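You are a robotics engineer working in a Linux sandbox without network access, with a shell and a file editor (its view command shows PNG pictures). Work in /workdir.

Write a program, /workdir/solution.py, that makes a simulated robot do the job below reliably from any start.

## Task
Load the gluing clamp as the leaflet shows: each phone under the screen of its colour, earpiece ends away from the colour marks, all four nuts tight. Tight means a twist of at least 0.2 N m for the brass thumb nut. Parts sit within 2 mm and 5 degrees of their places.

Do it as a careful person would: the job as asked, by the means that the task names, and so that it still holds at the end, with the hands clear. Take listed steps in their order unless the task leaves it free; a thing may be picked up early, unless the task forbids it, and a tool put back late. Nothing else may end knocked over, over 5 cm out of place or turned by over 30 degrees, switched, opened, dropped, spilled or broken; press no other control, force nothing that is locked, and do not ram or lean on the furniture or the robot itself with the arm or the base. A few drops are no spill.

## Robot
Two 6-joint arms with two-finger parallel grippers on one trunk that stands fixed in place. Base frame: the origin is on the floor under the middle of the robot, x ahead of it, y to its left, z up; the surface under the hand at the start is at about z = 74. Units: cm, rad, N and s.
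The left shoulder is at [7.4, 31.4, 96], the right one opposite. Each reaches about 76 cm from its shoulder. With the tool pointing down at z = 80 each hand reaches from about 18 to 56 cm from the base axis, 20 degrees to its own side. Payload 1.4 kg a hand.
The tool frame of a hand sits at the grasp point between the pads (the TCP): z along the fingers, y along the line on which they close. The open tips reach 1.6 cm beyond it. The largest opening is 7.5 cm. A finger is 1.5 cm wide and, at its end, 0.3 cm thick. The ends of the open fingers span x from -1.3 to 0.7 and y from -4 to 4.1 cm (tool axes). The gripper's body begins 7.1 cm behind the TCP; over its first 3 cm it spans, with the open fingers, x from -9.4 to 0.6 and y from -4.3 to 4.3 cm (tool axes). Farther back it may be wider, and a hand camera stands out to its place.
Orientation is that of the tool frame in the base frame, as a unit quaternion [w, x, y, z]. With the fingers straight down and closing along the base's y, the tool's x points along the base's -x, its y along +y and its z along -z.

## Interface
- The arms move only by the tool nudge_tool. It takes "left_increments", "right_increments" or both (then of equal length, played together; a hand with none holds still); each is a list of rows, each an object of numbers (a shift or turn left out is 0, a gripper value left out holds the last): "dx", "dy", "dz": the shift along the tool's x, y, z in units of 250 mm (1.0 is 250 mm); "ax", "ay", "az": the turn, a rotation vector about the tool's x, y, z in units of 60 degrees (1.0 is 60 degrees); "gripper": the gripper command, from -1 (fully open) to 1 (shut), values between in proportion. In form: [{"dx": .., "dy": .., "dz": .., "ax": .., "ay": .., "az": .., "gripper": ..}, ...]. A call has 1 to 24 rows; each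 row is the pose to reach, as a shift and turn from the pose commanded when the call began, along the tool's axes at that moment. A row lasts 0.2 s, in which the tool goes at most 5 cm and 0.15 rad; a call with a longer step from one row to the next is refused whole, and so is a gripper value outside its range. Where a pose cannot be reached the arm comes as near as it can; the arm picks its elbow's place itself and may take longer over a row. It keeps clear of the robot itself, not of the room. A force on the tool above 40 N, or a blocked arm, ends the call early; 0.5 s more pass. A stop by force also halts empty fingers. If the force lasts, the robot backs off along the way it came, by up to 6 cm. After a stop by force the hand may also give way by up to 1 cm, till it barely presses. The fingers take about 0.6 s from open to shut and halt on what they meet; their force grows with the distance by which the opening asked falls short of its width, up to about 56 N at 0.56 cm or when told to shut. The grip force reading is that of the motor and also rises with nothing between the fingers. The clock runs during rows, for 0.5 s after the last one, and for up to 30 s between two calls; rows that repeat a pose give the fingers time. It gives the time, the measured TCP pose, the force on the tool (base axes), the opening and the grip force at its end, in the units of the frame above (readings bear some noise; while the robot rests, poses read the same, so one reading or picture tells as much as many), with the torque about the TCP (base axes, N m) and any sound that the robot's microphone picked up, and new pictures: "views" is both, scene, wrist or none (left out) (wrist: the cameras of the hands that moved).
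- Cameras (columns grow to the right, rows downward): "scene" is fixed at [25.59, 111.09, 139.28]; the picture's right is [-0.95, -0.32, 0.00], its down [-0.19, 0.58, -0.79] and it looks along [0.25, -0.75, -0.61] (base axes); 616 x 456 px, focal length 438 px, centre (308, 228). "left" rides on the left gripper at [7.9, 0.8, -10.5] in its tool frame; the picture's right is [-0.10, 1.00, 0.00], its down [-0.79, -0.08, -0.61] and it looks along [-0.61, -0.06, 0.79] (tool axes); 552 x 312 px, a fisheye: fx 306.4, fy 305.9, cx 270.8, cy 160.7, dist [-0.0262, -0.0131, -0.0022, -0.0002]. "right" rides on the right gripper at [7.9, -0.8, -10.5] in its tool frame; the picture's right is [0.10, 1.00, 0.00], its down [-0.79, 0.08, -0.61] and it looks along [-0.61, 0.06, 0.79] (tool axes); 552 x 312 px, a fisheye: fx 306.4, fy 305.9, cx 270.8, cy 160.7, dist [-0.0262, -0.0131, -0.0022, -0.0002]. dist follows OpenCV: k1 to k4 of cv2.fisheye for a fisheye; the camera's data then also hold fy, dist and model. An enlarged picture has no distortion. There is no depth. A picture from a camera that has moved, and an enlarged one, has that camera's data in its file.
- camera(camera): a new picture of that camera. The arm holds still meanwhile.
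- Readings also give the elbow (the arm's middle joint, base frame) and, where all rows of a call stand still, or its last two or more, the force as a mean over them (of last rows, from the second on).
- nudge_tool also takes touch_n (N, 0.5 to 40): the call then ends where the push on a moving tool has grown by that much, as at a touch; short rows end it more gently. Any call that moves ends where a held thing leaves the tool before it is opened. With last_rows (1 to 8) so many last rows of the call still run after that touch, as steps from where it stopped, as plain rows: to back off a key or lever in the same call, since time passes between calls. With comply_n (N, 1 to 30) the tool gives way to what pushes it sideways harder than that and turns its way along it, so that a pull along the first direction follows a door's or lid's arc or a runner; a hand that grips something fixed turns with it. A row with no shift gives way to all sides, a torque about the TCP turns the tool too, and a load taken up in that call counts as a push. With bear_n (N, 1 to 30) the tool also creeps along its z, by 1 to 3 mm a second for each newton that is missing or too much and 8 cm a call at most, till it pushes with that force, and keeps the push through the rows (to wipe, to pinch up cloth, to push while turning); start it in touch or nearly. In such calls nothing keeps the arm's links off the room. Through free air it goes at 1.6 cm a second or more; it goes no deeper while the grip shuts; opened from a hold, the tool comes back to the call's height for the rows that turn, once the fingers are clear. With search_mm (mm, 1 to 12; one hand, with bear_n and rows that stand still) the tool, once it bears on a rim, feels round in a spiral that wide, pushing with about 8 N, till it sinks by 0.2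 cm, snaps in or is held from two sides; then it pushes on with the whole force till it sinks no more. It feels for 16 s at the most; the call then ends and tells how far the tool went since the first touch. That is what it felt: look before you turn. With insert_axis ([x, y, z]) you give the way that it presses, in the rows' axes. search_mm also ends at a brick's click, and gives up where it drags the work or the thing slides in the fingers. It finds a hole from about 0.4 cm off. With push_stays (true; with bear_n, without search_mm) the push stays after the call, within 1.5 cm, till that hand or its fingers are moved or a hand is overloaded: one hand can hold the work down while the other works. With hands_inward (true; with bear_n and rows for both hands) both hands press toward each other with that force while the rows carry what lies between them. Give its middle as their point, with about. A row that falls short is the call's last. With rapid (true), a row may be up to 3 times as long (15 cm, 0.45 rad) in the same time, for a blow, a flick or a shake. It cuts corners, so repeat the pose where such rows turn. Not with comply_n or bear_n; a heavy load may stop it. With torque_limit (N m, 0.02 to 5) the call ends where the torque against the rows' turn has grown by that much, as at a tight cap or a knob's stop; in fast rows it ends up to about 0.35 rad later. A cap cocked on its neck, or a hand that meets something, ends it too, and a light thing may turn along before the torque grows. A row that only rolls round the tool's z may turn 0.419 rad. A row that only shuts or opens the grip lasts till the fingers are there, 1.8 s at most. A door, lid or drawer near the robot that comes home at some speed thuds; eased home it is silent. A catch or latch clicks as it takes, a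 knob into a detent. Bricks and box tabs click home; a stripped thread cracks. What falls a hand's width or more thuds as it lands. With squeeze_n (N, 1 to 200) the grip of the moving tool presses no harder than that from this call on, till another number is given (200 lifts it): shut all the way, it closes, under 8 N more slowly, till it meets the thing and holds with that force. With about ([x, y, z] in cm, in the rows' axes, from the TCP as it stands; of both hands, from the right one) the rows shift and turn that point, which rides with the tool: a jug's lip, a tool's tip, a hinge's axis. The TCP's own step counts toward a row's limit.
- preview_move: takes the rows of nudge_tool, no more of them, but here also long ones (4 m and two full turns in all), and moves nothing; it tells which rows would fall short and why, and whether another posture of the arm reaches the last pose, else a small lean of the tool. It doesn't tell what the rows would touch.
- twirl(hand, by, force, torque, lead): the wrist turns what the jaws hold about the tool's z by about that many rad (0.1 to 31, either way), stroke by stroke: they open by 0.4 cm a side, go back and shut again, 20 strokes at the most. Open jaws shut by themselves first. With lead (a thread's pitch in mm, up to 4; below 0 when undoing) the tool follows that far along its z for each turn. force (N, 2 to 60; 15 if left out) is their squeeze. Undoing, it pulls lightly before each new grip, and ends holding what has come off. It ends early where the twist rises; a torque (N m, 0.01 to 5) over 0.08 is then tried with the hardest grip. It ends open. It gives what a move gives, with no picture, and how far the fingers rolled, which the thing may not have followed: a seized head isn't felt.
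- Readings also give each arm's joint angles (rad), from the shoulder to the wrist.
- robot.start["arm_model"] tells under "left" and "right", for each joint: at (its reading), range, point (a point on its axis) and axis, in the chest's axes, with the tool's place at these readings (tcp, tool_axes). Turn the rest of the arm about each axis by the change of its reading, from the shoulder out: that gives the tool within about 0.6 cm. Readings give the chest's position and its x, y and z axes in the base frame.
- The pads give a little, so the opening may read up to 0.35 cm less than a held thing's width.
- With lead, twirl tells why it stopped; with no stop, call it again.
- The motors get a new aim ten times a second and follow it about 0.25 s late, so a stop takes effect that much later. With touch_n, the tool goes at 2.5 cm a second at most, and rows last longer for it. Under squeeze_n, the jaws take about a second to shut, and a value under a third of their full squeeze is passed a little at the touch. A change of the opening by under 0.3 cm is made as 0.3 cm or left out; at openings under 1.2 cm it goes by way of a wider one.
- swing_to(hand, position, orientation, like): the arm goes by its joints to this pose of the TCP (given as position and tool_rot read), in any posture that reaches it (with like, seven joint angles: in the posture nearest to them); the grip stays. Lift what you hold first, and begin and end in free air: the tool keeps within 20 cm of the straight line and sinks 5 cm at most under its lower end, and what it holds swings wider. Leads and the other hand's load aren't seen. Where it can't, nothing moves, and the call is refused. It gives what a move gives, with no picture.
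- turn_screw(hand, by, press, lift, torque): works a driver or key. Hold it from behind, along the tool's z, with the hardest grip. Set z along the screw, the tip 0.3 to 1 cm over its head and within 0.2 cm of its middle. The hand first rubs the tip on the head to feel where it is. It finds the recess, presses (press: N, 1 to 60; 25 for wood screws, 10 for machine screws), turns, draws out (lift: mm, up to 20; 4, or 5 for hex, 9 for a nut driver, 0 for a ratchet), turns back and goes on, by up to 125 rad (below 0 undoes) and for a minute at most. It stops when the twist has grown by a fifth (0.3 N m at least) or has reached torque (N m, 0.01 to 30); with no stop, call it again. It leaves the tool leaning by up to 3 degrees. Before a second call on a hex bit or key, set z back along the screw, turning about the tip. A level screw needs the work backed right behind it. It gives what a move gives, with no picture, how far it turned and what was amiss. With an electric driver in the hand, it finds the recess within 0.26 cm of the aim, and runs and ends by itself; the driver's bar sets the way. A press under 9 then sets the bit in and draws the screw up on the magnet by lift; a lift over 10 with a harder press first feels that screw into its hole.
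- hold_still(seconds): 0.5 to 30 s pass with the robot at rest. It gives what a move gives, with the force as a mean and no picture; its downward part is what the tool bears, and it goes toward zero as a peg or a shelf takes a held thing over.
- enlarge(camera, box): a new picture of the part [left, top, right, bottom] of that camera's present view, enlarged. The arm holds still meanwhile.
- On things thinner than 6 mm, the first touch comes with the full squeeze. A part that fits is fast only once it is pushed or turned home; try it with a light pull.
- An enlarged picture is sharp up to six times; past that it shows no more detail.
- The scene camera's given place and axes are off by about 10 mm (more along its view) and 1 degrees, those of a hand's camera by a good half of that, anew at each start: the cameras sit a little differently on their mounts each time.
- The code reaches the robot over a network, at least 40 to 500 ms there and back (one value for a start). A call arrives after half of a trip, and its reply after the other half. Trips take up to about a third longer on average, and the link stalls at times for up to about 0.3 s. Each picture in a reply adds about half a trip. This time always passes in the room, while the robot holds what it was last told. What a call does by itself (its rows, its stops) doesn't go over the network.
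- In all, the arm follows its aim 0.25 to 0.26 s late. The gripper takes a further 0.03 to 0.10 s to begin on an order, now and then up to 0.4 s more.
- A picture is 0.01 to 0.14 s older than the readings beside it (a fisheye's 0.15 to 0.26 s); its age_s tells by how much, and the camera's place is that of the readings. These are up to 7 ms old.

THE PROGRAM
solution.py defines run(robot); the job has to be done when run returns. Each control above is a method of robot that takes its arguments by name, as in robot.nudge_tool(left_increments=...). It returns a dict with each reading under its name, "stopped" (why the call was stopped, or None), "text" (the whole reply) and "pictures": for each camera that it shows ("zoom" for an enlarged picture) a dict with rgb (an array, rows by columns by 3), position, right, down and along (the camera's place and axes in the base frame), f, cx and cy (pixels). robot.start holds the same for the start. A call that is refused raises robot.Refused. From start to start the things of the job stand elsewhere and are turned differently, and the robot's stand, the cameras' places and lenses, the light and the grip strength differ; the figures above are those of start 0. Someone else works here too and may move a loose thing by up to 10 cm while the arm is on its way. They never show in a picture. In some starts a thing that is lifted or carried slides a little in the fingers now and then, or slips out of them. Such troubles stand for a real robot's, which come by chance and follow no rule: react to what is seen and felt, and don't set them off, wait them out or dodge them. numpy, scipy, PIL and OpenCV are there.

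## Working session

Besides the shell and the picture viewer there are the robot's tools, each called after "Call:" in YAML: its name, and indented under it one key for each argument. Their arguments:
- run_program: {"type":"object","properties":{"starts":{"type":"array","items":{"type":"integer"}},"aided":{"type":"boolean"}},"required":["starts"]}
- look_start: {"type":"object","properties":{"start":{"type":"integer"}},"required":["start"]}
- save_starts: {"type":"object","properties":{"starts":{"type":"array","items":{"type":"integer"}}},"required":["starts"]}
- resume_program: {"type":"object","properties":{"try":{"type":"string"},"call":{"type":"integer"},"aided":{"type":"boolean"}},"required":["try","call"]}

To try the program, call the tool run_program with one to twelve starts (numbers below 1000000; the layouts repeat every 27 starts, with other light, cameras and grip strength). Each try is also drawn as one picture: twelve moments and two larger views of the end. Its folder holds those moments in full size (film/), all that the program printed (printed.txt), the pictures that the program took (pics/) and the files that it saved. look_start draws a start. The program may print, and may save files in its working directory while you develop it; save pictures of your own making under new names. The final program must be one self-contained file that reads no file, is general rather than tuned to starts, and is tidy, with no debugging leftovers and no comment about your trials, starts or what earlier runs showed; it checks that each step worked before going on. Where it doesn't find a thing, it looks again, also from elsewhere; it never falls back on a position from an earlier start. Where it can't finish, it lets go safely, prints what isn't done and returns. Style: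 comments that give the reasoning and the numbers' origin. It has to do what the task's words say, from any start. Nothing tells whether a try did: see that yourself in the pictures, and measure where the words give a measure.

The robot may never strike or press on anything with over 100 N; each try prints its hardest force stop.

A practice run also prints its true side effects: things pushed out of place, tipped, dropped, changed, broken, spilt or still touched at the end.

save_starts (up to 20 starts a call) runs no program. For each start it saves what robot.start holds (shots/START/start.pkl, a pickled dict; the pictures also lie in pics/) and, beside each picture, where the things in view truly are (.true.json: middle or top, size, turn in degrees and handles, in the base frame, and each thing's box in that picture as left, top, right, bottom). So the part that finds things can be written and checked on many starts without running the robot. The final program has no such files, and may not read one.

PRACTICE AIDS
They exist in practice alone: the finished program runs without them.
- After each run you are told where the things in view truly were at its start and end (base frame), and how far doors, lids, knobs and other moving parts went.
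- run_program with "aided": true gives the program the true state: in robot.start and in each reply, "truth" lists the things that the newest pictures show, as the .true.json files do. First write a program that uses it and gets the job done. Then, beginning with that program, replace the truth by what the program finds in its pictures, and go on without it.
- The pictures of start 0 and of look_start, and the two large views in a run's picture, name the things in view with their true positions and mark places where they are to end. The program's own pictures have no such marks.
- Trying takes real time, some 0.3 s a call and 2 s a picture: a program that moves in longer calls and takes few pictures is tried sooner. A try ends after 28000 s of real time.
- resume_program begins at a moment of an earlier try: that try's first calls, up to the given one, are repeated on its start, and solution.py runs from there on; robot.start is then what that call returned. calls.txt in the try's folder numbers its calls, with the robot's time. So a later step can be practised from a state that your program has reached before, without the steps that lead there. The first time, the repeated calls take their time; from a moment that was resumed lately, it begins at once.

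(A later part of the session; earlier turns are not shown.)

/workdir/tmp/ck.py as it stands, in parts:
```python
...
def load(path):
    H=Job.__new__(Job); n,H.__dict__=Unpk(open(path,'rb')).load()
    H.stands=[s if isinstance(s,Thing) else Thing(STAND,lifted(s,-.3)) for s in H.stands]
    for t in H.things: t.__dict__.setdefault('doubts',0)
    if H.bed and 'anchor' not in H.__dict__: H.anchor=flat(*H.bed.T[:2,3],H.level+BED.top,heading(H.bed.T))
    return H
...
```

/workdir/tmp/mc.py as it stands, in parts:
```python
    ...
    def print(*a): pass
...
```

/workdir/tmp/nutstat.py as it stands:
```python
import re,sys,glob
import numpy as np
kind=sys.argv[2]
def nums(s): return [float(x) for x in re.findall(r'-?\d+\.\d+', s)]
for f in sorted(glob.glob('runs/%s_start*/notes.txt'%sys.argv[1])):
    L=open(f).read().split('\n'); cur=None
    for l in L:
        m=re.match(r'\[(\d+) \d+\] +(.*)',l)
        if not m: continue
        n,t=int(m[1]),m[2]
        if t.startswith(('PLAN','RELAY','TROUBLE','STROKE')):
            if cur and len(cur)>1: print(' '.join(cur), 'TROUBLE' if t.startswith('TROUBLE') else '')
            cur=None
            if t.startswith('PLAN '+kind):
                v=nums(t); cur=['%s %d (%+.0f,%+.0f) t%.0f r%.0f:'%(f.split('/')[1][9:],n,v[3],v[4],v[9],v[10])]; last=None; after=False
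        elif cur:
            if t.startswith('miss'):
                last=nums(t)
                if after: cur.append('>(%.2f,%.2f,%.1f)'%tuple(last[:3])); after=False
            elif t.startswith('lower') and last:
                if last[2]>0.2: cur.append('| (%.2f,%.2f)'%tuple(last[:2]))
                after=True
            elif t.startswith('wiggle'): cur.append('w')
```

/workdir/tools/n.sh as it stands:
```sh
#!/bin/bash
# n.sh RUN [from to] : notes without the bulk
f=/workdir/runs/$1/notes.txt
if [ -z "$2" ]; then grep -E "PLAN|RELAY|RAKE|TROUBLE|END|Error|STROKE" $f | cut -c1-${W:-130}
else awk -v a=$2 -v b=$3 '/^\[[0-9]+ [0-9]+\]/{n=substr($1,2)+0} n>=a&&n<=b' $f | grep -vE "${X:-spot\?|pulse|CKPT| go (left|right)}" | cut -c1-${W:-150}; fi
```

```bash
cd /workdir && python3 tmp/nutstat.py 028 bar | cut -c1-330; cat tmp/r2.txt
```

```text
0 601 (-4,+0) t16 r0: | (0.27,-0.05) >(-0.09,-0.33,-1.1) >(-0.06,-0.32,-1.6) w >(-0.05,-0.32,-2.4) 
0 640 (+4,+0) t16 r1: | (0.47,-0.21) w >(0.02,-0.29,-1.5) >(-0.06,-0.28,-1.8) w >(-0.01,-0.25,-2.3) 
10 577 (-4,+0) t16 r1: | (0.24,-0.02) >(-0.07,0.23,-1.1) >(-0.09,0.28,-1.6) w >(-0.07,0.25,-1.7) w >(-0.05,0.27,-2.5) 
10 613 (+4,+0) t16 r0: | (0.20,-0.00) w >(-0.10,0.33,-1.7) w >(0.02,0.42,-2.3) 
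11 585 (-4,+0) t16 r0: | (0.29,0.33) w >(0.02,0.89,0.0) w >(-0.47,1.22,-0.8) | (0.43,-0.01) >(-0.05,-0.04,-0.9) >(-0.06,-0.08,-1.4) w >(-0.06,-0.06,-2.3) 
11 649 (+4,+0) t16 r1: | (0.28,-0.45) w >(-0.11,0.44,-0.0) w >(-0.07,-0.09,-1.6) w >(0.01,-0.01,-1.6) w >(-0.06,0.05,-2.3) >(-0.06,0.07,-2.2) w >(-0.04,0.08,-2.2) | (0.29,-0.06) >(-0.05,-0.10,-1.0) >(-0.05,-0.09,-1.5) >(-0.05,0.00,-2.2) >(-0.05,0.00,-2.2) w >(-0.04,0.02,-2.2) | (0.21,0.01) w >(0.04,0.72,-0.0) w >(-0.04,0.01,-1.3
12 811 (-4,+0) t23 r3: w >(-0.11,0.20,-0.2) w >(-0.29,0.78,-1.4) | (0.22,-0.14) w >(-0.46,1.64,-0.8) | (0.32,-0.06) w >(0.02,0.43,-0.2) w >(-0.04,-0.36,-2.2) >(-0.04,-0.34,-2.3) 
12 972 (+4,+0) t29 r6: w >(-0.53,1.04,-1.2) | (0.27,0.17) w >(0.18,0.11,0.0) w >(0.03,-1.10,-1.3) | (0.25,-0.21) w >(-0.10,0.61,-0.0) w >(0.02,0.15,-1.6) >(0.02,0.23,-2.2) 
13 521 (-4,+0) t16 r0: | (0.25,-0.10) w >(-0.06,0.01,-1.1) >(-0.07,0.11,-1.4) w >(-0.02,0.13,-2.2) >(-0.03,0.17,-2.3) 
13 564 (+4,+0) t23 r5: | (0.15,-0.07) w >(0.47,-0.57,0.1) w >(-0.03,0.25,-1.2) >(-0.01,0.31,-1.9) w >(-0.02,-0.08,-2.3) 
2 805 (-4,+0) t16 r0: | (0.26,-0.07) w >(0.09,0.28,-0.1) w >(0.02,-0.50,-1.7) w >(0.04,-0.73,-2.5) 
2 844 (+4,+0) t23 r6: | (0.87,-0.11) w >(0.13,0.21,-0.1) TROUBLE
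2 903 (+4,+0) t23 r6: | (0.31,-0.16) w >(0.33,0.18,-0.1) w >(0.11,0.71,-1.0) | (0.24,0.02) w >(-0.03,1.10,-0.0) | (0.40,0.00) >(-0.00,-0.23,-0.6) >(0.06,-0.24,-1.7) >(0.06,-0.37,-2.3) 
3 694 (-4,+0) t16 r0: | (0.24,-0.10) w >(0.03,0.19,-0.1) w >(-0.20,1.10,-1.2) | (0.37,-0.08) w >(-0.08,-0.05,-0.1) w >(-0.10,-0.40,-1.5) w >(0.03,-0.56,-1.7) w >(-0.02,-0.59,-2.5) 
3 749 (+4,+0) t16 r1: | (0.26,0.05) w >(0.29,0.18,-0.0) w >(1.30,0.45,-1.1) | (0.34,-0.08) w >(0.01,-0.10,0.0) w >(-0.06,-1.08,-1.8) | (0.39,0.62) w >(0.21,1.66,0.3) | (0.44,-0.03) w >(0.43,-0.18,0.8) | (0.43,-0.18) w >(1.66,-1.45,-1.0) | (0.58,-0.07) w >(0.72,0.01,1.4) | (0.72,0.01) w >(1.07,-0.01,1.3) TROUBLE
4 655 (-4,+0) t16 r0: | (0.22,-0.04) w >(0.10,0.00,-0.1) w >(-0.31,0.63,-1.2) | (0.29,-0.04) w >(0.03,-0.32,-0.1) w >(0.06,-0.78,-1.3) w >(0.00,-0.66,-2.0) >(-0.10,-0.55,-2.3) 
4 713 (+4,+0) t23 r6: | (0.35,-0.09) w >(0.16,0.39,0.0) w >(0.02,-0.05,-1.6) w >(0.04,0.06,-2.2) 
6 680 (-4,+0) t16 r0: | (0.16,-0.19) w >(0.09,0.47,0.0) w >(-0.02,-0.07,-1.4) w >(-0.04,-0.15,-2.4) 
6 722 (+4,+0) t29 r8: | (0.35,-0.03) w >(0.06,-0.70,-0.9) >(0.04,-0.49,-1.8) w >(0.03,-0.33,-2.3) 
7 613 (-4,+0) t16 r0: | (0.16,-0.09) >(-0.08,0.20,-1.1) >(-0.08,0.20,-1.6) w >(-0.01,0.22,-2.5) 
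7 648 (+4,+0) t16 r2: | (0.26,-0.09) >(-0.07,0.20,-0.9) >(-0.08,0.17,-1.6) >(-0.05,0.15,-2.4) 
8 520 (-4,+0) t16 r0: | (0.20,-0.04) w >(-0.10,0.27,-0.1) w >(0.00,-0.08,-1.1) >(-0.06,-0.02,-1.7) w >(-0.04,-0.06,-2.4) 
8 577 (+4,+0) t16 r8: | (0.22,-0.11) w >(0.06,-0.18,-1.4) >(0.05,-0.09,-2.2) >(0.05,-0.08,-2.4) 
9 536 (-4,+0) t16 r0: | (0.15,-0.02) >(-0.07,-0.21,-1.0) >(-0.07,-0.20,-1.6) w >(-0.06,-0.18,-1.6) w >(-0.01,-0.19,-2.4) 
9 571 (+4,+0) t16 r2: | (0.08,0.19) w >(-0.10,0.71,-0.0) w >(-0.04,0.26,-1.4) >(-0.04,0.25,-1.9) w >(-0.01,0.22,-2.2) 
```

```bash
cd /workdir && grep -h "CHECK bar" runs/02[78]_start*/notes.txt | cut -c1-80; grep -n "BAR\b\|NUT\b" src/20_shapes.py; cat tmp/r2.txt; cat src/10_geom.py | sed -n 1,80p
```

```text
[583 1087] CHECK bar [-0.06  0.32  0.13  0.09 -0.10  0.03]
[624 1159] CHECK bar [-0.05  0.32  0.23  0.38  0.30 -0.01]
[711 1265] CHECK bar [-0.08  0.20  0.05 -0.03 -0.13  0.10]
[848 1490] CHECK bar [-0.10  0.38  0.42  0.84  0.45  0.16]
[853 1502] CHECK bar [-0.11 -0.16  0.20 -0.39 -0.20 -0.16]
[627 1135] CHECK bar [-0.06 -0.01  0.07 -0.30 -0.17  0.08]
[697 1250] CHECK bar [ 0.02  0.04  0.17  0.87 -0.32  0.10]
[675 1161] CHECK bar [-0.07  0.02  0.05  0.24  0.08 -0.09]
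[796 1367] CHECK bar [0.02 0.40 0.25 0.47 0.54 0.19]
[672 1290] CHECK bar [-0.02 -0.52 -0.06  0.77 -0.04 -0.11]
[676 1294] CHECK bar [ 0.05 -0.15  0.25  1.37 -0.18 -0.13]
[920 1728] CHECK bar [0.10 0.12 0.18 0.45 0.76 0.06]
[644 1220] CHECK bar [-0.08  0.08  0.08  0.29  0.09  0.06]
[694 1315] CHECK bar [-0.01  0.27  0.35  0.66  0.71  0.06]
[518 1032] CHECK bar [ 0.01  0.15  0.08  0.07 -0.24  0.15]
[553 1092] CHECK bar [-0.04  0.17  0.19  0.74 -0.39  0.14]
[819 1463] CHECK bar [-0.07  0.06  0.09  0.37  0.06 -0.06]
[867 1534] CHECK bar [ 0.05  0.22  0.19  0.43 -0.01  0.03]
[601 1057] CHECK bar [-0.06  0.16  0.07  0.16 -0.11  0.08]
[642 1145] CHECK bar [ 0.12  0.21  0.04 -0.32  0.28 -0.22]
[639 1117] CHECK bar [-0.06 -0.21  0.10 -0.08 -0.05 -0.06]
[678 1182] CHECK bar [-0.02 -0.26  0.13  0.06 -0.09 -0.09]
[612 1122] CHECK bar [-0.07  0.15  0.04  0.07  0.25  0.11]
[651 1186] CHECK bar [0.02 0.34 0.32 0.60 0.13 0.23]
[648 1334] CHECK bar [-0.07 -0.11  0.05  0.53 -0.44 -0.08]
[819 1674] CHECK bar [-0.01 -0.08  0.23  1.44 -0.24 -0.08]
[919 1603] CHECK bar [-0.05  0.29  0.20  0.32 -0.80 -0.10]
[1065 1857] CHECK bar [0.03 0.41 0.19 0.45 0.27 0.04]
[563 968] CHECK bar [-0.03  0.10  0.07 -0.42 -0.24 -0.00]
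[612 1056] CHECK bar [-0.04  0.27  0.34  0.93  0.35  0.05]
[843 1343] CHECK bar [ 0.02  0.04  0.05  0.24 -0.01 -0.12]
[986 1588] CHECK bar [0.02 0.20 0.20 0.30 0.20 0.02]
[748 1396] CHECK bar [-0.09 -0.47 -0.10  0.43 -0.03  0.06]
[712 1321] CHECK bar [-0.10  0.01  0.07 -0.17 -0.45  0.29]
[758 1404] CHECK bar [0.03 0.34 0.36 0.66 0.29 0.02]
[721 1218] CHECK bar [-0.06  0.06  0.09  0.41 -0.03 -0.06]
[763 1288] CHECK bar [0.07 0.02 0.17 0.47 0.15 0.06]
[647 1185] CHECK bar [-0.02  0.12  0.08  0.18 -0.22  0.16]
[681 1235] CHECK bar [-0.07  0.02  0.15  0.18 -0.36  0.06]
[554 988] CHECK bar [-0.09  0.03  0.01  0.10 -0.64  0.10]
[616 1093] CHECK bar [ 0.08  0.16  0.10  0.21  0.04 -0.07]
[570 998] CHECK bar [-0.05 -0.08  0.11 -0.25  0.06 -0.02]
[621 1086] CHECK bar [-0.08  0.20  0.23  0.23 -0.08  0.13]
222:PAD, BAR, NUT, BED = make_pad(), make_bar(), make_nut(), make_bed()
224:COUNT = {**dict.fromkeys([*PHONE.values(), *SCREEN.values()], 1), PAD: 3, PLATEN: 3, BAR: 2, NUT: 4}
028_start12 110 fails [] share old/new [0.60 0.81] [0.58 0.72] count [159.54 305.50] 118s
    bar old 8 [-0.09  0.01  4.12] [0.10 0.55 0.42]
    bar new 8 [-0.05 -0.02  4.06] [0.09 0.55 0.45]
    nut old 8 [-0.01  0.01  5.74] [0.08 0.02 0.08]
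    nut new 8 [0.02 0.06 5.67] [0.09 0.06 0.06]
028_start11 102 fails [] share old/new [0.65 0.85] [0.66 0.80] count [182.20 313.00] 47s
    bar old 24 [-0.03 -0.01  4.15] [0.04 0.07 0.41]
    bar new 24 [ 0.03 -0.06  4.04] [0.04 0.03 0.44]
    nut old 10 [-0.03 -0.00  5.83] [0.06 0.08 0.11]
    nut new 10 [-0.06  0.03  5.79] [0.07 0.05 0.11]
028_start8 59 fails [] share old/new [0.72 0.93] [0.55 0.74] count [ 92.24 201.00] 55s
    bar old 8 [-0.03 -0.04  4.07] [0.05 0.09 0.52]
    bar new 8 [ 0.01 -0.03  4.10] [0.06 0.10 0.53]
    nut old 8 [-0.05  0.00  5.75] [0.05 0.02 0.08]
    nut new 8 [-0.04 -0.00  5.72] [0.17 0.06 0.15]
from contextlib import suppress
from functools import lru_cache

import cv2
import numpy as np
from scipy.optimize import least_squares
from scipy.spatial import ConvexHull
from scipy.spatial.transform import Rotation

DEG = np.pi / 180
UP = np.array([0.0, 0.0, 1.0])


# ---------------------------------------------------------------- geometry

def rot(vector):
    return cv2.Rodrigues(np.array(vector, float))[0]


def rotvec(R):
    return Rotation.from_matrix(R).as_rotvec()


def pose(p=(0, 0, 0), R=np.eye(3)):
    T = np.eye(4)
    T[:3, :3], T[:3, 3] = R, p
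    return T


def shift(x=0.0, y=0.0, z=0.0):
    return pose((x, y, z))


def turn(x=0.0, y=0.0, z=0.0):
    return pose(R=rot((x, y, z)))


def flat(x, y, z, yaw=0.0):
    return pose((x, y, z), rot((0, 0, yaw)))


def lifted(T, height):
    return shift(z=height) @ T


def inv(T):
    return pose(-T[:3, :3].T @ T[:3, 3], T[:3, :3].T)


def apply(T, points):
    return np.asarray(points, float) @ T[:3, :3].T + T[:3, 3]


def gap(A, B):
    """Shift and rotation vector that take pose A to pose B, in the axes both are given in."""
    return np.r_[B[:3, 3] - A[:3, 3], rotvec(B[:3, :3] @ A[:3, :3].T)]


def moved(T, d):
    return pose(T[:3, 3] + d[:3], rot(d[3:]) @ T[:3, :3])


def heading(T):
    return np.arctan2(T[1, 0], T[0, 0])


def slope(T):
    return np.arccos(np.clip(T[2, 2], -1, 1))


def wrap(angle, period=2 * np.pi):
    return (angle + period / 2) % period - period / 2


def norm(v):
    return np.linalg.norm(v, axis=-1)


def unit(v):
    return v / np.maximum(norm(v), 1e-12)[..., None]
```

```bash
cd /workdir && X='spot\?|pulse|CKPT' W=160 tools/n.sh 028_start3 358 376; X='spot\?|pulse|CKPT' W=160 tools/n.sh 028_start4 256 272; X='spot\?|pulse|CKPT' W=160 tools/n.sh 028_start11 360 378
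```

```text
[361 667] go left [ 0.28  0.47  2.02 -0.05  1.78  0.25] miss [-0.07 -0.57  0.29 -0.69 -0.05 -0.01] [ 0.20 -0.01  0.41]
[361 667] direct cost 0.00
[361 667] PLAN gold screen [51.70 21.25 76.63] to [0.00 0.00 0.92] hold [-1.15  0.00  1.50] 0.00 roll 0.26
[362 671] go left [0.21 0.98 0.99 1.16 1.58 0.25] miss [-0.07  0.19 -1.03  0.32 -0.14 -0.01] [ 0.32 -0.05  0.25]
[363 671]   spot gold screen 0.94 0.94 1.00 219 [ 0.23 -0.01 -0.24 -0.00  0.00  0.00]
[364 671]   spot gold screen 0.97 0.95 1.00 242 [ 0.04  0.00 -0.02 -0.00 -0.01  0.00]
[364 671]   bed 0.93 360 [ 0.09  0.02 -0.09 -0.00  0.00 -0.00] [0.01 0.01 0.01]
[364 671]   free 0.97 0.84 [ 0.18 -0.04 -0.18 -0.21 -0.55  0.16]
[364 671] CHECK gold screen [ 0.18 -0.04 -0.18 -0.21 -0.55  0.16]
[365 676] hop [-0.15  0.06 -0.39 -0.08 -0.10  0.12] [0.23 0.04 0.10] [ 0.07 -0.58  0.36 -0.29  0.09  0.01] [0.38 1.51 0.81 0.91 0.68 0.85]
[366 676]   spot gold screen 0.91 0.94 1.00 283 [-0.05  0.02  0.04 -0.00  0.00 -0.00]
[368 679] lower 1.34 3.71 [-0.54  0.01 -1.35  0.00  0.03 -0.00] [-1.9, 1.0, 0.5]
[369 679]   spot gold screen 0.88 0.93 0.99 281 [-0.06 -0.10  0.00  0.00  0.00 -0.00]
[371 681]   spot gold screen 0.83 0.94 0.99 267 [ 0.01  0.01  0.01  0.00 -0.00  0.00]
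[373 682]   spot gold screen 0.82 0.93 0.99 266 [-0.03  0.01  0.05  0.00  0.00 -0.00]
[373 682] before grip 180.00 [-0.10  0.01 -0.42 -0.01  0.01  0.01]
[375 685] gripped 5.89 8.20 [-0.10 -0.06 -0.33 -0.01  0.01  0.01]
[375 685] TROUBLE the fingers missed the gold screen
[258 544]   spot white screen 0.88 0.80 0.98 280 [ 0.07 -0.29  0.16 -0.02 -0.01 -0.03]
[258 544]   bed 0.90 225 [ 0.04  0.00  0.11 -0.00 -0.00 -0.00] [0.01 0.00 0.01]
[258 544]   free 0.88 0.81 [ 0.03 -0.29  0.05 -1.13 -0.28 -1.62]
[258 544] CHECK white screen [ 0.03 -0.29  0.05 -1.13 -0.28 -1.62]
[259 546] go left [0.04 1.05 0.86 1.06 1.61 0.07] miss [-0.01 -0.51  0.63 -0.29  0.06  0.05] [-0.05  0.02  0.15]
[259 546] direct cost 0.08
[259 546] PLAN white screen [56.05 29.12 76.58] to [0.00 8.40 0.92] hold [-1.40  0.00  1.50] 8.00 roll 0.14
[260 548] go left [0.03 0.97 0.99 1.00 1.55 0.05] miss [-0.21 -0.49  0.38 -0.45 -0.13 -0.07] [0.11 0.14 0.22]
[261 548]   spot white screen 0.93 0.84 1.00 204 [0.08 0.04 0.10 0.01 0.00 0.00]
[262 548]   spot white screen 0.91 0.80 1.00 233 [ 0.04  0.01 -0.03 -0.01 -0.00 -0.00]
[262 548]   bed 0.86 256 [ 0.11  0.05  0.10 -0.00 -0.00  0.00] [0.01 0.00 0.01]
[262 548]   free 0.91 0.91 [ 0.04 -0.29  0.02 -1.01 -0.19 -1.63]
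[262 548] CHECK white screen [ 0.06 -0.30  0.00 -0.02 -0.06 -1.65]
[263 552] hop [-0.12 -0.06 -0.08 -0.05  0.07  0.07] [0.08 0.11 0.08] [-0.07 -0.27 -0.28 -0.02 -0.07 -0.09] [0.44 1.56 0.98 0.68 0.75 0.78]
[264 552]   spot white screen 0.92 0.81 1.00 288 [-0.12  0.02 -0.19 -0.00  0.00  0.00]
[268 559] lower 1.59 4.10 [-0.73  0.09 -2.04  0.00  0.04  0.00] [-5.6, -0.4, 0.8]
[269 559]   spot white screen 0.89 0.78 0.99 293 [-0.04 -0.10  0.03 -0.00  0.00 -0.00]
[269 559] before grip 172.00 [-0.02  0.09 -0.33  0.00  0.01  0.00]
[271 562] gripped 5.55 10.20 [ 0.16  0.25 -0.04  0.01  0.00  0.00]
[271 562] TROUBLE the fingers missed the white screen
[360 776]   held 0.81 0.92 130 [-0.01 -0.00  0.00 -0.00  0.00 -0.00] [0.02 0.01 0.01]
[360 776]   bed 0.71 79 [ 0.04 -0.02  0.06 -0.01  0.00 -0.00] [0.01 0.01 0.02]
[360 776] miss [ 0.45 -0.02  1.22  0.82 -1.52  0.18]
[361 779] lower 1.22 3.69 [-0.50  0.12 -1.25  0.00  0.03  0.00] [-2.0, 0.5, 1.5]
[362 779]   held 0.91 0.92 146 [-0.04  0.00  0.04  0.00  0.00 -0.00] [0.02 0.01 0.01]
[362 779]   bed 0.73 98 [-0.05  0.12 -0.09  0.00  0.00  0.00] [0.01 0.01 0.02]
[362 779] miss [-0.07 -0.02  0.07  0.85  0.12 -0.00]
[365 782]   spot pad 0.86 0.93 0.94 160 [-0.02  0.06  0.10  0.00 -0.00  0.00]
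[365 782]   bed 0.81 143 [ 0.06  0.06  0.08 -0.00 -0.00  0.00] [0.01 0.01 0.01]
[365 782]   free 0.86 0.89 [-0.07  0.00  0.03  0.05  0.03  0.12]
[365 782] CHECK pad [-0.05  0.00  0.01  0.00 -0.03  0.13]
[366 786] go left [ 0.01  0.60  1.67  0.48  1.61 -0.01] miss [-0.02 -0.34  0.01 -0.38  0.02 -0.07] [0.23 0.02 0.28]
[366 786] direct cost 1.28
[366 786] PLAN pad [47.51 72.27 75.18] to [ 0.00 -8.40  1.72] hold [-0.54  0.00  0.85] 29.00 roll 0.10
[368 793] go left [-0.78  1.09  0.92  0.64  1.70  0.18] miss [-0.07  0.40  0.12 -0.18  0.09  0.09] [-0.14 -0.01 -0.43]
[369 793]   spot pad 0.99 0.93 0.98 136 [-0.31  0.27  0.01  0.01  0.00  0.01]
[370 798] hop [ 0.02 -0.09  0.55  0.09 -0.24 -0.10] [-0.13 -0.25 -0.24] [ 0.03 -0.55 -0.37 -0.25  0.22  0.08] [0.44 1.59 0.92 0.92 0.64 0.83]
[371 798]   spot pad 0.99 0.93 0.97 191 [-0.02 -0.05 -0.00 -0.00 -0.00 -0.00]
[374 803] lower 1.82 4.39 [-0.44 -0.38 -1.74 -0.02  0.02  0.00] [-6.2, -7.1, 2.1]
[375 803]   spot pad 0.98 0.93 0.94 195 [ 0.14 -0.17 -0.05  0.00  0.00 -0.00]
[375 803] before grip 151.00 [-0.04  0.15  0.11  0.01  0.00  0.01]
[377 810] gripped 0.07 0.10 [ 0.53  0.83  1.17  0.03 -0.02  0.01]
[377 810] TROUBLE the fingers missed the pad
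```

```bash
cd /workdir && python3 tools/ov.py 028_start3 4 0.6 350 355 359 364 366 373 379 382; cp tmp/a.png tmp/b.png; python3 tools/ov.py 028_start4 4 0.6 250 254 258 262 269 274 276 280;  cp tmp/a.png tmp/c.png; X='spot\?|pulse|CKPT|hop| go ' W=140 tools/n.sh 028_start3 340 360;  X='spot\?|pulse|CKPT|hop| go ' W=140 tools/n.sh 028_start3 376 410; grep -n "def make_screen" -A22 src/20_shapes.py;  grep -n "def make_phone" -A16 src/20_shapes.py
```

```text
[341 643]   held 0.82 0.29 240 [ 0.00  0.00  0.00 -0.00 -0.00 -0.00] [0.03 0.01 0.01]
[341 643]   bed 0.78 152 [-0.03 -0.09  0.01 -0.00  0.00 -0.00] [0.01 0.01 0.01]
[341 643] miss [ 0.42 -0.04  1.00  0.11 -1.12  0.16]
[342 645] lower 1.00 3.29 [-0.29  0.12 -0.83  0.01  0.02  0.00] [-2.1, 0.7, 3.0]
[343 645]   held 0.84 0.36 246 [ 0.02  0.00 -0.01 -0.00  0.00 -0.00] [0.03 0.01 0.01]
[343 645]   bed 0.72 140 [ 0.00  0.06 -0.07  0.00  0.00  0.00] [0.01 0.01 0.01]
[343 645] miss [ 0.14  0.04  0.21  0.28 -0.16  0.03]
[345 647]   held 0.83 0.35 242 [ 0.00  0.00 -0.00  0.00 -0.00  0.00] [0.03 0.01 0.01]
[345 647]   bed 0.72 142 [-0.01  0.02 -0.03 -0.00  0.00 -0.00] [0.01 0.01 0.01]
[345 647] miss [ 0.14  0.04  0.20  0.30 -0.17  0.06]
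[348 652]   held 0.82 0.29 240 [-0.04 -0.00  0.01  0.00  0.00  0.00] [0.03 0.01 0.01]
[348 652]   bed 0.81 156 [0.02 0.16 0.01 0.00 0.00 0.00] [0.01 0.01 0.01]
[348 652] miss [ 0.35 -0.30  1.16 -0.40 -1.64  0.02]
[351 655]   held 0.82 0.26 241 [ 0.00 -0.00 -0.00  0.00 -0.00 -0.00] [0.03 0.01 0.01]
[351 655]   bed 0.78 150 [ 0.04 -0.12  0.10 -0.00 -0.00 -0.00] [0.01 0.01 0.01]
[351 655] miss [ 0.46 -0.05  1.23  0.46 -1.99  0.02]
[353 657]   held 0.82 0.26 240 [-0.01 -0.00  0.00  0.00  0.00  0.00] [0.03 0.01 0.01]
[353 657]   bed 0.80 146 [ 0.00  0.07 -0.00  0.00  0.00  0.00] [0.01 0.01 0.01]
[353 657] miss [ 0.44 -0.18  1.22  0.14 -1.88 -0.25]
[354 660] lower 1.22 3.62 [-0.41  0.08 -1.06  0.01  0.02 -0.00] [-0.9, 0.0, 3.5]
[355 660]   held 0.84 0.31 244 [ 0.03  0.00 -0.01 -0.00 -0.00 -0.00] [0.03 0.01 0.01]
[355 660]   bed 0.70 143 [-0.05 -0.01 -0.11  0.00  0.00 -0.00] [0.01 0.01 0.01]
[355 660] miss [ 0.09 -0.07  0.23  0.46 -0.73 -0.33]
[357 661]   held 0.83 0.36 241 [-0.00  0.00  0.00 -0.00  0.00  0.00] [0.03 0.01 0.01]
[357 661]   bed 0.70 142 [ 0.00  0.00 -0.03 -0.00  0.00 -0.00] [0.01 0.01 0.01]
[357 661] miss [ 0.08 -0.07  0.22  0.45 -0.73 -0.31]
[377 689] direct cost 0.92
[377 689] PLAN gold screen [51.84 21.19 76.47] to [0.00 0.00 0.92] hold [-1.87  0.00  1.42] 23.00 roll 0.20
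[379 692]   spot gold screen 0.80 0.91 1.00 187 [ 0.06 -0.14  0.10 -0.00  0.00 -0.00]
[380 692]   spot gold screen 0.95 0.92 1.00 243 [ 0.05  0.02  0.02  0.00 -0.01  0.00]
[380 692]   bed 0.89 347 [-0.02 -0.19  0.11  0.00 -0.00 -0.00] [0.01 0.01 0.01]
[380 692]   free 0.95 0.95 [ 0.18 -0.02 -0.08 -0.00 -0.19  0.14]
[380 692] CHECK gold screen [ 0.10 -0.02 -0.01  0.02  0.01  0.05]
[382 696]   bed 0.92 514 [-0.07  0.19 -0.14 -0.00  0.01  0.00] [0.01 0.01 0.02]
[382 696] INSPECT white screen 0.93 0.87 0.98 192 [-0.01  0.05 -0.00  0.00 -0.00  0.04]
[382 696] INSPECT blue screen 0.84 0.96 0.82 179 [-0.01 -0.07 -0.00  0.01  0.01 -0.04]
[382 696] INSPECT gold screen 0.91 0.94 1.00 212 [-0.01 -0.02 -0.00  0.00  0.02 -0.03]
[382 696] direct cost 0.08
[382 696] PLAN pad [52.94 42.41 74.84] to [0.00 8.40 1.72] hold [-1.40  0.00  1.00] 8.00 roll 0.12
[384 700]   spot pad 0.99 1.00 0.99 136 [-0.14  0.08  0.11 -0.00 -0.00  0.00]
[386 704]   spot pad 0.99 1.00 0.97 175 [-0.02  0.01 -0.02  0.00 -0.01  0.00]
[389 709] lower 2.08 4.68 [-0.79 -0.24 -2.00 -0.01  0.04 -0.00] [-2.3, -0.2, 3.3]
[390 709]   spot pad 0.99 1.00 0.92 183 [ 0.02 -0.14 -0.00  0.00  0.00 -0.00]
[390 709] before grip 172.00 [-0.01  0.05  0.03  0.01  0.01 -0.00]
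[392 712] gripped 5.01 7.10 [ 0.03  0.01  0.13  0.01  0.01 -0.00]
[394 714]   held 0.97 1.00 144 [ 0.03  0.01  0.12  0.01 -0.00 -0.00] [0.01 0.01 0.02]
[394 714] carry at 79.76
[397 722]   held 0.85 1.00 127 [-0.00 -0.00  0.00  0.00 -0.00  0.00] [0.01 0.01 0.02]
[397 722]   bed 0.86 220 [-0.03  0.25 -0.11 -0.00  0.00 -0.00] [0.01 0.01 0.02]
[397 722] miss [-0.01 -0.20  2.34  0.33 -0.32  0.13]
[401 728]   held 0.95 1.00 141 [ 0.02 -0.00 -0.02 -0.00 -0.00  0.00] [0.02 0.01 0.02]
[401 728]   bed 0.85 208 [ 0.06 -0.01  0.06  0.00 -0.00  0.00] [0.01 0.01 0.01]
[401 728] miss [ 0.42 -0.05  1.04  0.17 -1.57 -0.04]
[402 730] lower 1.04 3.38 [-0.45  0.01 -1.11 -0.00  0.03  0.00] [-4.2, -0.1, 2.3]
[403 730]   held 0.85 1.00 127 [-0.02  0.00  0.03 -0.00  0.00 -0.00] [0.01 0.01 0.02]
[403 730]   bed 0.87 238 [-0.06  0.01 -0.09 -0.00  0.00  0.00] [0.01 0.01 0.01]
[403 730] miss [-0.02 -0.03  0.04  0.29 -0.20 -0.17]
[406 732]   spot pad 0.85 1.00 0.92 158 [ 0.00 -0.03  0.12  0.02 -0.00 -0.00]
[406 732]   bed 0.84 243 [ 0.04  0.00  0.10  0.00 -0.00  0.00] [0.01 0.00 0.01]
[406 732]   free 0.85 0.72 [-0.03 -0.04  0.02  0.84 -0.12 -0.19]
[406 732] CHECK pad [-0.03 -0.04  0.02  0.84 -0.12 -0.19]
[407 735] direct cost 0.11
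[407 735] PLAN pad [52.76 51.47 74.85] to [0.00 0.00 1.72] hold [-1.40  0.00  1.00] 8.00 roll 0.19
[409 739]   spot pad 0.99 1.00 1.00 136 [-0.19  0.10  0.08  0.00  0.00  0.00]
104:def make_screen(colour):
105-    """u points to the earpiece slot; the other end has the round button."""
106-    a, b = np.array(PHONE_HALF[colour]) - 0.2
107-    shape = Shape(colour + ' screen', (a, b), 0.3)
108-    shape.solid(prism(rounded(a, b), -0.3, 0), 'any', 0.27)
109-    display = (-0.7445 * a, 0.778 * a, -0.899 * b, 0.899 * b)
110-    # The display lacks the bezel's colour; mere darkness would also fit the blue bezel's outer edge.
111-    shape.rectangle(*display, {'white': 'dark', 'gold': 'blue', 'blue': 'gold'}[colour])
112-    shape.rectangle(0.873 * a, 0.899 * a, -0.24 * b, 0.24 * b, 'dark', 0.3, 0.03)
113-    shape.ring((-0.879 * a, 0), 0.165 * b, 'any', 0.3, 0.02)
114-    bezel = np.vstack([grid(s * 0.8 * a, s * 0.98 * a, -0.95 * b, 0.95 * b, 0.3) for s in (-1, 1)])
115-    shape.patch('black', 1.0, grid(*display, 0.3))
116-    shape.patch('black', -0.7, bezel)
117-    shape.patch('black', -0.3, frame(a, b, 0.5, 0.3))
118-    own_colour(shape, colour, bezel, 0.7)
119-    shape.patch('mat', -0.5, bezel)
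120-    return shape
121-
122-
123-def make_slab(name, a, b, thick, corner, colour, tint):
124-    shape = Shape(name, (a, b), thick, np.pi)
125-    shape.solid(prism(rounded(a, b, corner), -thick, 0), tint)
126-    shape.patch(colour, 0.5, grid(-a, a, -b, b, 0.3))
77:def make_phone(colour):
78-    """u points to the earpiece end, which has the large board with the white chip."""
79-    a, b = PHONE_HALF[colour]
80-    shape = Shape(colour + ' phone', (a, b), 0.62)
81-    shape.solid(prism(rounded(a, b), -0.62, 0), RIM_TINT[colour], 0.25)
82-    lip = [(0, 0), (0.15, 0), (0.08, 0.22), (0, 0.22)]
83-    for su, sv in CORNERS:
84-        shape.solid([(su * (a - d), sv * (b - s), z) for d, z in lip for s in (0, 1.73)], RIM_TINT[colour], 0.12)
85-        shape.solid([(su * (a - s), sv * (b - d), z) for d, z in lip for s in (0, 1.73)], RIM_TINT[colour], 0.12)
86-    # The print scales with the phone: battery, flex strip, large board, small board and chip.
87-    battery, strip, large, small, chip = np.array([
88-        (-0.694, 0.387, -0.370, 0.773), (-0.755, 0.425, -0.701, -0.479), (0.464, 0.869, -0.775, 0.774),
89-        (-0.888, -0.760, -0.739, 0.738), (0.539, 0.795, 0.087, 0.669)]) * (a, a, b, b)
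90-    for box, tint in ((battery, 'dark'), (strip, 'gold'), (large, 'dark'), (small, 'dark'), (chip, 'light')):
91-        shape.rectangle(*box, tint)
92-    for inset, tint in ((0.242, 'dark'), (0.436, 'light')):
93-        shape.rectangle(inset - a, a - inset, inset - b, b - inset, tint, 0.19, 0.2)
```

View /workdir/tmp/b.png

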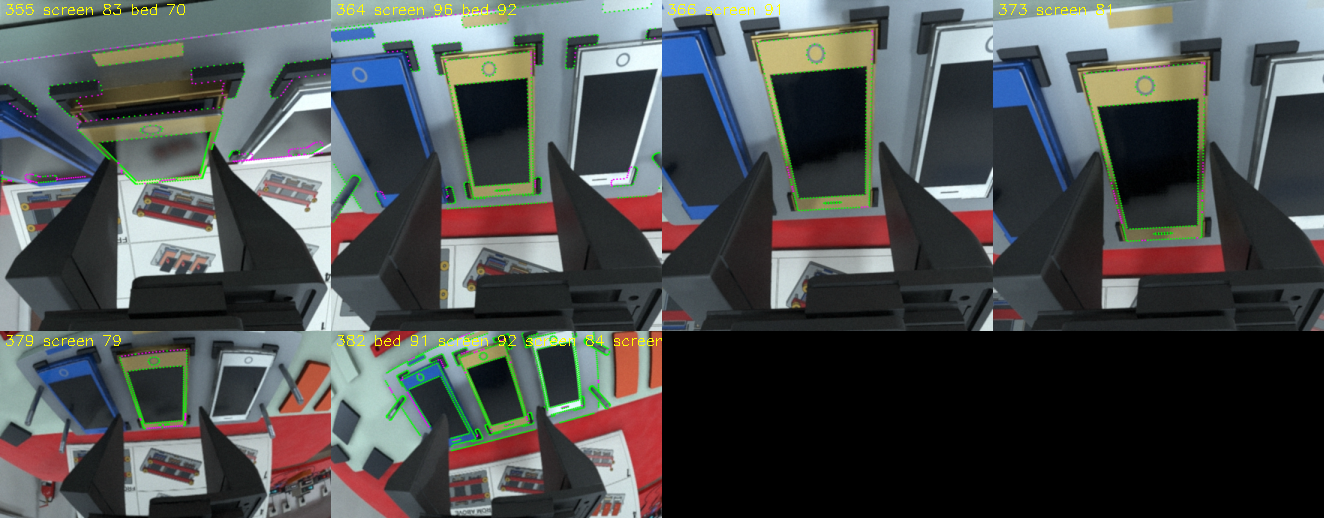

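```bash
cd /workdir && X='spot\?|pulse|CKPT|hop| go |held|  bed' W=130 tools/n.sh 028_start4 240 310; X='spot\?|pulse|CKPT|hop| go |held|  bed' W=130 tools/n.sh 028_start4 425 460;  python3 tools/ov.py 028_start11 4 0.6 369 371 375 380; cp tmp/a.png tmp/b.png; python3 - <<'EOF'
import pickle
L=pickle.load(open('/workdir/runs/028_start11/log.pkl','rb'))
for n in range(373,380):
    name,k,r,p=L[n]
    print(n,name,{a:(b if not isinstance(b,list) else (len(b),{x:round(y,3) for x,y in b[-1].items()})) for a,b in k.items()},r.get('left_position'),r.get('left_ft_force'),r.get('left_opening'),r.get('stopped'),[ (a,b) for a,b in r.items() if 'reach' in a or 'sound' in a], r.get('time_s'))
EOF
```

```text
[240 522] miss [ 0.43  0.04  1.06  0.58 -1.09 -0.03]
[241 524] lower 1.06 3.47 [-0.38  0.08 -1.06  0.00  0.02  0.00] [-1.5, 0.1, 0.4]
[242 524] miss [ 0.07  0.05  0.09  0.64  0.10 -0.05]
[247 532] miss [ 0.43 -0.13  1.18  0.54 -1.36 -0.13]
[249 534] miss [ 0.44  0.02  1.20  0.96 -1.40 -0.05]
[253 538] miss [ 0.47  0.01  1.22  0.91 -1.43 -0.04]
[254 541] lower 1.22 3.68 [-0.45  0.05 -1.19  0.00  0.03  0.00] [-4.9, 0.1, 2.3]
[255 541] miss [ 0.05  0.03  0.09  0.96 -0.08 -0.10]
[258 544]   spot white screen 0.88 0.80 0.98 280 [ 0.07 -0.29  0.16 -0.02 -0.01 -0.03]
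[258 544]   free 0.88 0.81 [ 0.03 -0.29  0.05 -1.13 -0.28 -1.62]
[258 544] CHECK white screen [ 0.03 -0.29  0.05 -1.13 -0.28 -1.62]
[259 546] direct cost 0.08
[259 546] PLAN white screen [56.05 29.12 76.58] to [0.00 8.40 0.92] hold [-1.40  0.00  1.50] 8.00 roll 0.14
[261 548]   spot white screen 0.93 0.84 1.00 204 [0.08 0.04 0.10 0.01 0.00 0.00]
[262 548]   spot white screen 0.91 0.80 1.00 233 [ 0.04  0.01 -0.03 -0.01 -0.00 -0.00]
[262 548]   free 0.91 0.91 [ 0.04 -0.29  0.02 -1.01 -0.19 -1.63]
[262 548] CHECK white screen [ 0.06 -0.30  0.00 -0.02 -0.06 -1.65]
[264 552]   spot white screen 0.92 0.81 1.00 288 [-0.12  0.02 -0.19 -0.00  0.00  0.00]
[268 559] lower 1.59 4.10 [-0.73  0.09 -2.04  0.00  0.04  0.00] [-5.6, -0.4, 0.8]
[269 559]   spot white screen 0.89 0.78 0.99 293 [-0.04 -0.10  0.03 -0.00  0.00 -0.00]
[269 559] before grip 172.00 [-0.02  0.09 -0.33  0.00  0.01  0.00]
[271 562] gripped 5.55 10.20 [ 0.16  0.25 -0.04  0.01  0.00  0.00]
[271 562] TROUBLE the fingers missed the white screen
[273 566] direct cost 1.59
[273 566] PLAN white screen [56.00 29.09 76.49] to [0.00 8.40 0.92] hold [0.85 0.00 1.47] 16.00 roll 0.31
[275 568]   spot white screen 0.92 0.86 0.66 167 [ 0.23  0.24  0.02  0.02 -0.01  0.02]
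[276 568]   spot white screen 1.00 0.82 0.94 251 [-0.01  0.02  0.02  0.01  0.00  0.00]
[276 568]   free 1.00 1.00 [ 0.11  0.02 -0.07  0.19 -0.22 -0.27]
[276 568] CHECK white screen [ 0.07  0.03 -0.01  0.02  0.03 -0.30]
[278 572] INSPECT white screen 0.84 0.92 0.87 167 [-0.00  0.04 -0.00  0.01  0.01 -0.03]
[278 572] INSPECT gold phone 0.96 0.98 1.00 297 [-0.03 -0.02 -0.00 -0.00  0.04 -0.13]
[278 572] INSPECT blue phone 1.00 0.98 0.87 186 [-0.06 -0.05 -0.00  0.00  0.03 -0.12]
[278 572] direct cost 0.53
[278 572] PLAN blue screen [41.98 -9.44 75.43] to [ 0.00 -8.40  0.92] hold [-1.15  0.00  1.47] 16.00 roll 0.42
[280 577]   spot blue screen 0.97 0.95 1.00 242 [-0.32 -0.30  0.33 -0.02  0.00 -0.00]
[282 581]   spot blue screen 0.96 0.96 0.98 342 [ 0.15  0.23 -0.08 -0.00 -0.00  0.00]
[285 586] lower 1.18 3.64 [-0.44  0.44 -1.75  0.03  0.02 -0.00] [-4.0, 3.6, 0.8]
[286 586]   spot blue screen 0.96 0.93 0.99 360 [-0.07 -0.02  0.03  0.00 -0.00 -0.00]
[286 586] before grip 164.00 [-0.12  0.14 -0.42  0.02 -0.00 -0.00]
[288 590] gripped 5.75 13.30 [ 0.04 -0.11 -0.07  0.01 -0.01 -0.00]
[290 592] carry at 78.95
[293 599] miss [ 0.20  0.38  2.20  0.18  0.14 -0.01]
[297 606] miss [ 0.19 -0.33  0.82 -0.31 -0.86 -0.05]
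[300 609] miss [ 0.28 -0.10  0.85  0.35 -1.13  0.13]
[301 612] lower 0.85 3.15 [-0.27  0.08 -0.82  0.01  0.01 -0.00] [-1.8, 1.1, 2.4]
[302 612] miss [ 0.05 -0.01  0.12  0.58 -0.43  0.10]
[304 614] miss [ 0.05 -0.01  0.12  0.57 -0.42  0.10]
[307 616]   spot blue screen 0.79 0.97 0.99 294 [ 0.07 -0.04  0.15 -0.00 -0.00 -0.00]
[307 616]   free 0.79 0.79 [ 0.05 -0.02  0.01 -0.10 -0.06  0.07]
[307 616] CHECK blue screen [ 0.05 -0.02  0.00 -0.02 -0.05  0.08]
[308 620] direct cost 3.06
[308 620] RELAY right gold screen [ 42.00 -18.24  75.37] to [41.64 -0.51 75.60] 0.61 hold [-1.15  0.00  1.50] 0.00
[425 818] lower 1.13 3.43 [-0.44  0.01 -1.25  0.00  0.02 -0.00] [-2.7, 0.3, 3.3]
[426 818] miss [ 0.02  0.01 -0.00  0.00 -0.14 -0.06]
[429 821]   spot pad 0.95 0.93 0.93 185 [-0.02  0.05  0.15  0.00 -0.00 -0.00]
[429 821]   free 0.95 0.91 [-0.04  0.09  0.03  0.01  0.02 -0.02]
[429 821] CHECK pad [-0.02  0.09  0.01 -0.00 -0.04  0.04]
[430 824] direct cost 1.75
[430 824] PLAN pad [57.34 60.02 75.04] to [ 0.00 -8.40  1.72] hold [-0.18  0.00  0.78] 34.00 roll 0.19
[433 831]   spot pad 0.86 0.99 0.94 91 [-0.27  0.35 -0.09  0.01 -0.00  0.00]
[435 835]   spot pad 0.98 0.96 0.95 192 [-0.05 -0.00  0.01  0.01 -0.00  0.00]
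[440 843] lower 1.94 4.37 [-0.21 -0.10 -1.10 -0.01  0.01  0.00] [-2.0, -0.3, 3.2]
[441 843]   spot pad 0.86 0.93 0.96 177 [ 0.15 -0.28 -0.09  0.00  0.00 -0.00]
[443 845]   spot pad 0.86 0.93 0.96 177 [ 0.02 -0.02 -0.09 -0.00  0.00  0.00]
[445 847]   spot pad 0.85 0.93 0.96 176 [ 0.02  0.02 -0.07  0.00  0.00 -0.00]
[445 847] before grip 146.00 [ 0.17  0.54  0.87  0.01 -0.00  0.01]
[445 847] TROUBLE the fingers did not get down beside the pad
[449 856] INSPECT blue screen 0.71 0.95 0.81 152 [-0.01 -0.05 -0.00  0.00  0.02 -0.23]
[449 856] INSPECT pad 0.81 1.00 0.86 79 [-0.02 -0.02 -0.00 -0.00  0.02 -0.21]
[449 856] INSPECT pad 0.93 1.00 1.00 110 [-0.00 -0.05 -0.00 -0.00  0.02 -0.08]
[449 856] direct cost 2.88
[449 856] RELAY left pad [57.20 60.08 74.71] to [41.64 -0.51 76.10] 0.61 hold [-2.54  0.00  0.85] 29.00
[451 863]   spot pad 0.99 0.91 1.00 137 [ 0.02  0.38  0.24 -0.00  0.01  0.00]
[453 867]   spot pad 0.97 0.93 0.99 179 [-0.03  0.07  0.02 -0.01 -0.01  0.00]
[455 871] lower 1.98 4.33 [-0.54 -0.33 -1.85 -0.02  0.03  0.00] [-0.3, -0.6, 3.0]
[456 871]   spot pad 0.99 0.86 0.93 185 [ 0.04 -0.08  0.02  0.01 -0.00 -0.00]
[456 871] before grip 151.00 [-0.01  0.04  0.09  0.01  0.02 -0.00]
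[458 874] gripped 4.97 8.20 [ 0.06 -0.01  0.20  0.01  0.02 -0.00]
[460 876] carry at 84.40
373 nudge_tool {'left_increments': (3, {'dx': -0.017, 'dy': -0.007, 'dz': -0.001, 'ax': 0.001, 'ay': -0.016, 'az': -0.003})} [47.22, 73.43, 78.27] [-1.5, -1.5, -1.0] 6.12 None [] 801.2
374 nudge_tool {'left_increments': (6, {'dx': 0.15, 'dy': 0.012, 'dz': 0.116, 'ax': -0.021, 'ay': 0.076, 'az': 0.013})} [46.78, 73.04, 76.51] [-6.2, -7.1, 2.1] 6.12 None [] 803.4Traceback (most recent call last):
  File "<stdin>", line 5, in <module>
AttributeError: 'int' object has no attribute 'items'
```

View /workdir/tmp/b.png

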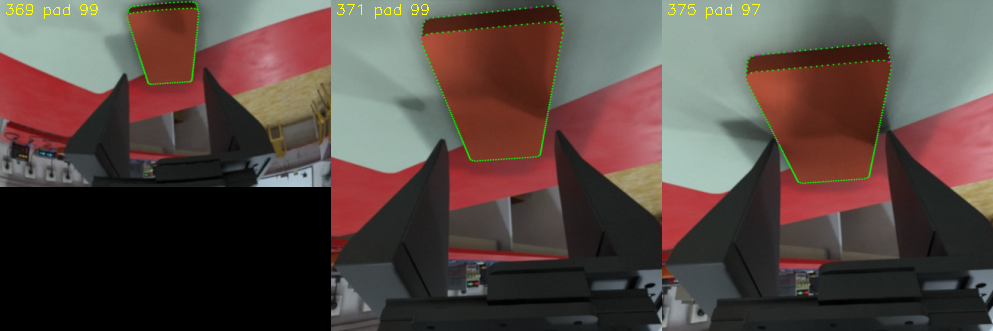

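```bash
cd /workdir && grep -E "^\[(140[78]|129[89]|130[0-9]) .* (go|hop)" runs/028_start12/notes.txt | cut -c1-170; python3 - <<'EOF'
import pickle, numpy as np
L=pickle.load(open('/workdir/runs/028_start12/log.pkl','rb'))
for n in list(range(1407,1413))+[1419,1423,1426,1428,1430,1433]:
    name,k,r,p=L[n]
    print(n,name,r.get('left_position'),r.get('left_joint angles'),r.get('left_ft_force'),r.get('stopped'),[ (a,b) for a,b in r.items() if 'reach' in a or 'sound' in a], r.get('time_s'))
EOF
cat src/40_kin.py
```

```text
[1299 2234] go left [ 0.45  1.01  0.93  0.48  1.58 -0.01] miss [-0.30  0.09 -0.09  0.38  0.01  0.15] [ 0.02  0.33 -0.10]
[1301 2238] hop [ 0.12  0.27 -0.11 -0.16  0.04  0.14] [-0.01 -0.13 -0.18] [ 0.05 -0.30 -0.87  0.04  0.14  0.09] [0.40 1.40 0.89 0.72 0.77 0.81]
[1408 2429] go left [ 0.35  1.13  0.70  0.72  1.09 -0.68] miss [-0.06 -0.31  1.45 -0.49  0.40  0.05] [-0.23  0.26 -0.50]
1407 nudge_tool [55.57, 3.11, 85.3] [0.459, 1.152, 0.0, 0.569, 1.026, 1.433, -0.033] [-7.5, 3.3, -0.5] None [] 2425.6
1408 nudge_tool [61.89, 4.48, 85.3] [0.346, 1.121, 0.0, 0.723, 0.707, 1.1, -0.682] [4.0, -1.9, -1.0] None [] 2429.4
1409 enlarge None None None None [] None
1410 nudge_tool [62.2, 4.18, 84.15] [0.346, 1.138, 0.0, 0.738, 0.663, 1.082, -0.71] [0.3, -0.1, 1.7] None [] 2433.1
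1411 nudge_tool [62.11, 4.13, 84.15] [0.347, 1.141, 0.0, 0.73, 0.675, 1.084, -0.707] [1.1, -1.1, 1.4] None [] 2436.5
1412 nudge_tool [62.18, 4.35, 83.81] [0.34, 1.155, 0.0, 0.716, 0.684, 1.077, -0.71] [-1.9, -0.1, -0.2] None [] 2440.0
1419 nudge_tool [62.03, 3.9, 84.52] [0.349, 1.15, 0.0, 0.698, 0.702, 1.079, -0.705] [-2.6, 0.4, 0.8] None [] 2450.6
1423 nudge_tool [62.32, 4.03, 84.2] [0.346, 1.161, 0.0, 0.693, 0.691, 1.077, -0.703] [0.9, -0.6, 1.3] None [] 2457.9
1426 nudge_tool [61.91, 4.35, 83.3] [0.344, 1.166, 0.0, 0.709, 0.698, 1.079, -0.712] [-0.9, -0.2, 0.5] None [] 2463.8
1428 nudge_tool [62.22, 3.97, 84.22] [0.351, 1.229, 0.0, 0.543, 0.812, 1.096, -0.709] [1.3, -0.2, 1.2] None [] 2468.0
1430 nudge_tool [61.89, 3.87, 84.04] [0.356, 1.215, 0.0, 0.574, 0.799, 1.098, -0.709] [-1.7, -0.2, -0.1] None [] 2472.8
1433 nudge_tool [61.73, 4.15, 83.49] [0.353, 1.223, 0.0, 0.572, 0.808, 1.098, -0.714] [-1.5, 0.1, 0.5] None [] 2478.6


# ---------------------------------------------------------------- the arms

def camera_pose(data):
    return pose(data['position'], rot(rotvec(np.array([data['right'], data['down'], data['along']]).T)))


class Chain:
    """An arm's kinematics: a swivel, three pitch joints in one plane, a wrist yaw and a roll."""

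    def __init__(self, start, side):
        model = start['arm_model'][side]
        self.used = [i for i, axis in enumerate(model['axis']) if norm(np.array(axis)) > 0.5]
        # One arm counts its swivel, wrist yaw and roll the other way round.
        mirror = -np.sign(model['axis'][0][2])
        self.sense = np.array([mirror, 1, 1, 1, mirror, mirror])
        q, points = self.angles(model['at']), np.array(model['point'])[self.used] + start['chest position']
        self.low, self.high = np.sort([self.angles(end) for end in np.array(model['range']).T], axis=0)
        self.base = points[0] * (1, 1, 0)
        R = self.axes(q)
        # The wrist centre is where the roll axis meets that of the wrist yaw.
        points[4] = points[5] + R[:, 2] * ((points[4] - points[5]) @ R[:, 2])
        plane = apply(turn(z=q[0]), points[1:5] - self.base) @ (1j, 0, 1)
        # In the arm's plane, as complex numbers (up + i outward), each link at pitch 0.
        self.shoulder, self.links = plane[0], np.diff(plane) / np.exp(1j * np.cumsum(q[1:4]))
        self.hand = (np.array(model['tcp']) + start['chest position'] - points[4]) @ R * (1, 0, 1)

    def angles(self, reading):
        middle = np.array([0, 0, 0, 0, np.pi / 2, 0])
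        return middle + self.sense * (np.array(reading)[self.used] - middle)

    @staticmethod
    def axes(q):
        return rot((0, 0, -q[0])) @ rot((0, q[1:4].sum(), 0)) @ rot((np.pi / 2 - q[4], 0, 0)) @ rot((0, 0, -q[5]))

    def pivots(self, q):
        return self.shoulder + np.r_[0, np.cumsum(self.links * np.exp(1j * np.cumsum(q[1:4])))]

    def forward(self, q):
        wrist, R = self.pivots(q)[-1], self.axes(q)
        return pose(self.base + (wrist.imag * np.cos(q[0]), -wrist.imag * np.sin(q[0]), wrist.real) + R @ self.hand, R)

    def inverse(self, T):
        """The joint angles with the elbow up; too far a pose gives a straight elbow."""
        x, y, z = T[:3, 3] - T[:3, :3] @ self.hand - self.base
        swivel = -np.arctan2(y, x)
        R = rot((0, 0, swivel)) @ T[:3, :3]
        pitch = np.pi + np.arctan2(-R[0, 2], -R[2, 2])
        yaw, roll = np.pi / 2 + np.arcsin(R[1, 2]), -np.arctan2(R[1, 0], R[1, 1])
        span = z + 1j * np.hypot(x, y) - self.shoulder - self.links[2] * np.exp(1j * pitch)
        a, b = np.abs(self.links[:2])
        bend = np.arccos(np.clip((abs(span) ** 2 - a * a - b * b) / (2 * a * b), -1, 1))
        elbow = bend - np.angle(self.links[1] / self.links[0])
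        shoulder = np.angle(span / (self.links[0] + self.links[1] * np.exp(1j * elbow)))
        return np.array([swivel, shoulder, elbow, pitch - shoulder - elbow, yaw, roll])

    def jacobian(self, q):
        T = self.forward(q)
        return np.array([gap(T, self.forward(q + d)) for d in 1e-4 * np.eye(6)]).T / 1e-4
```

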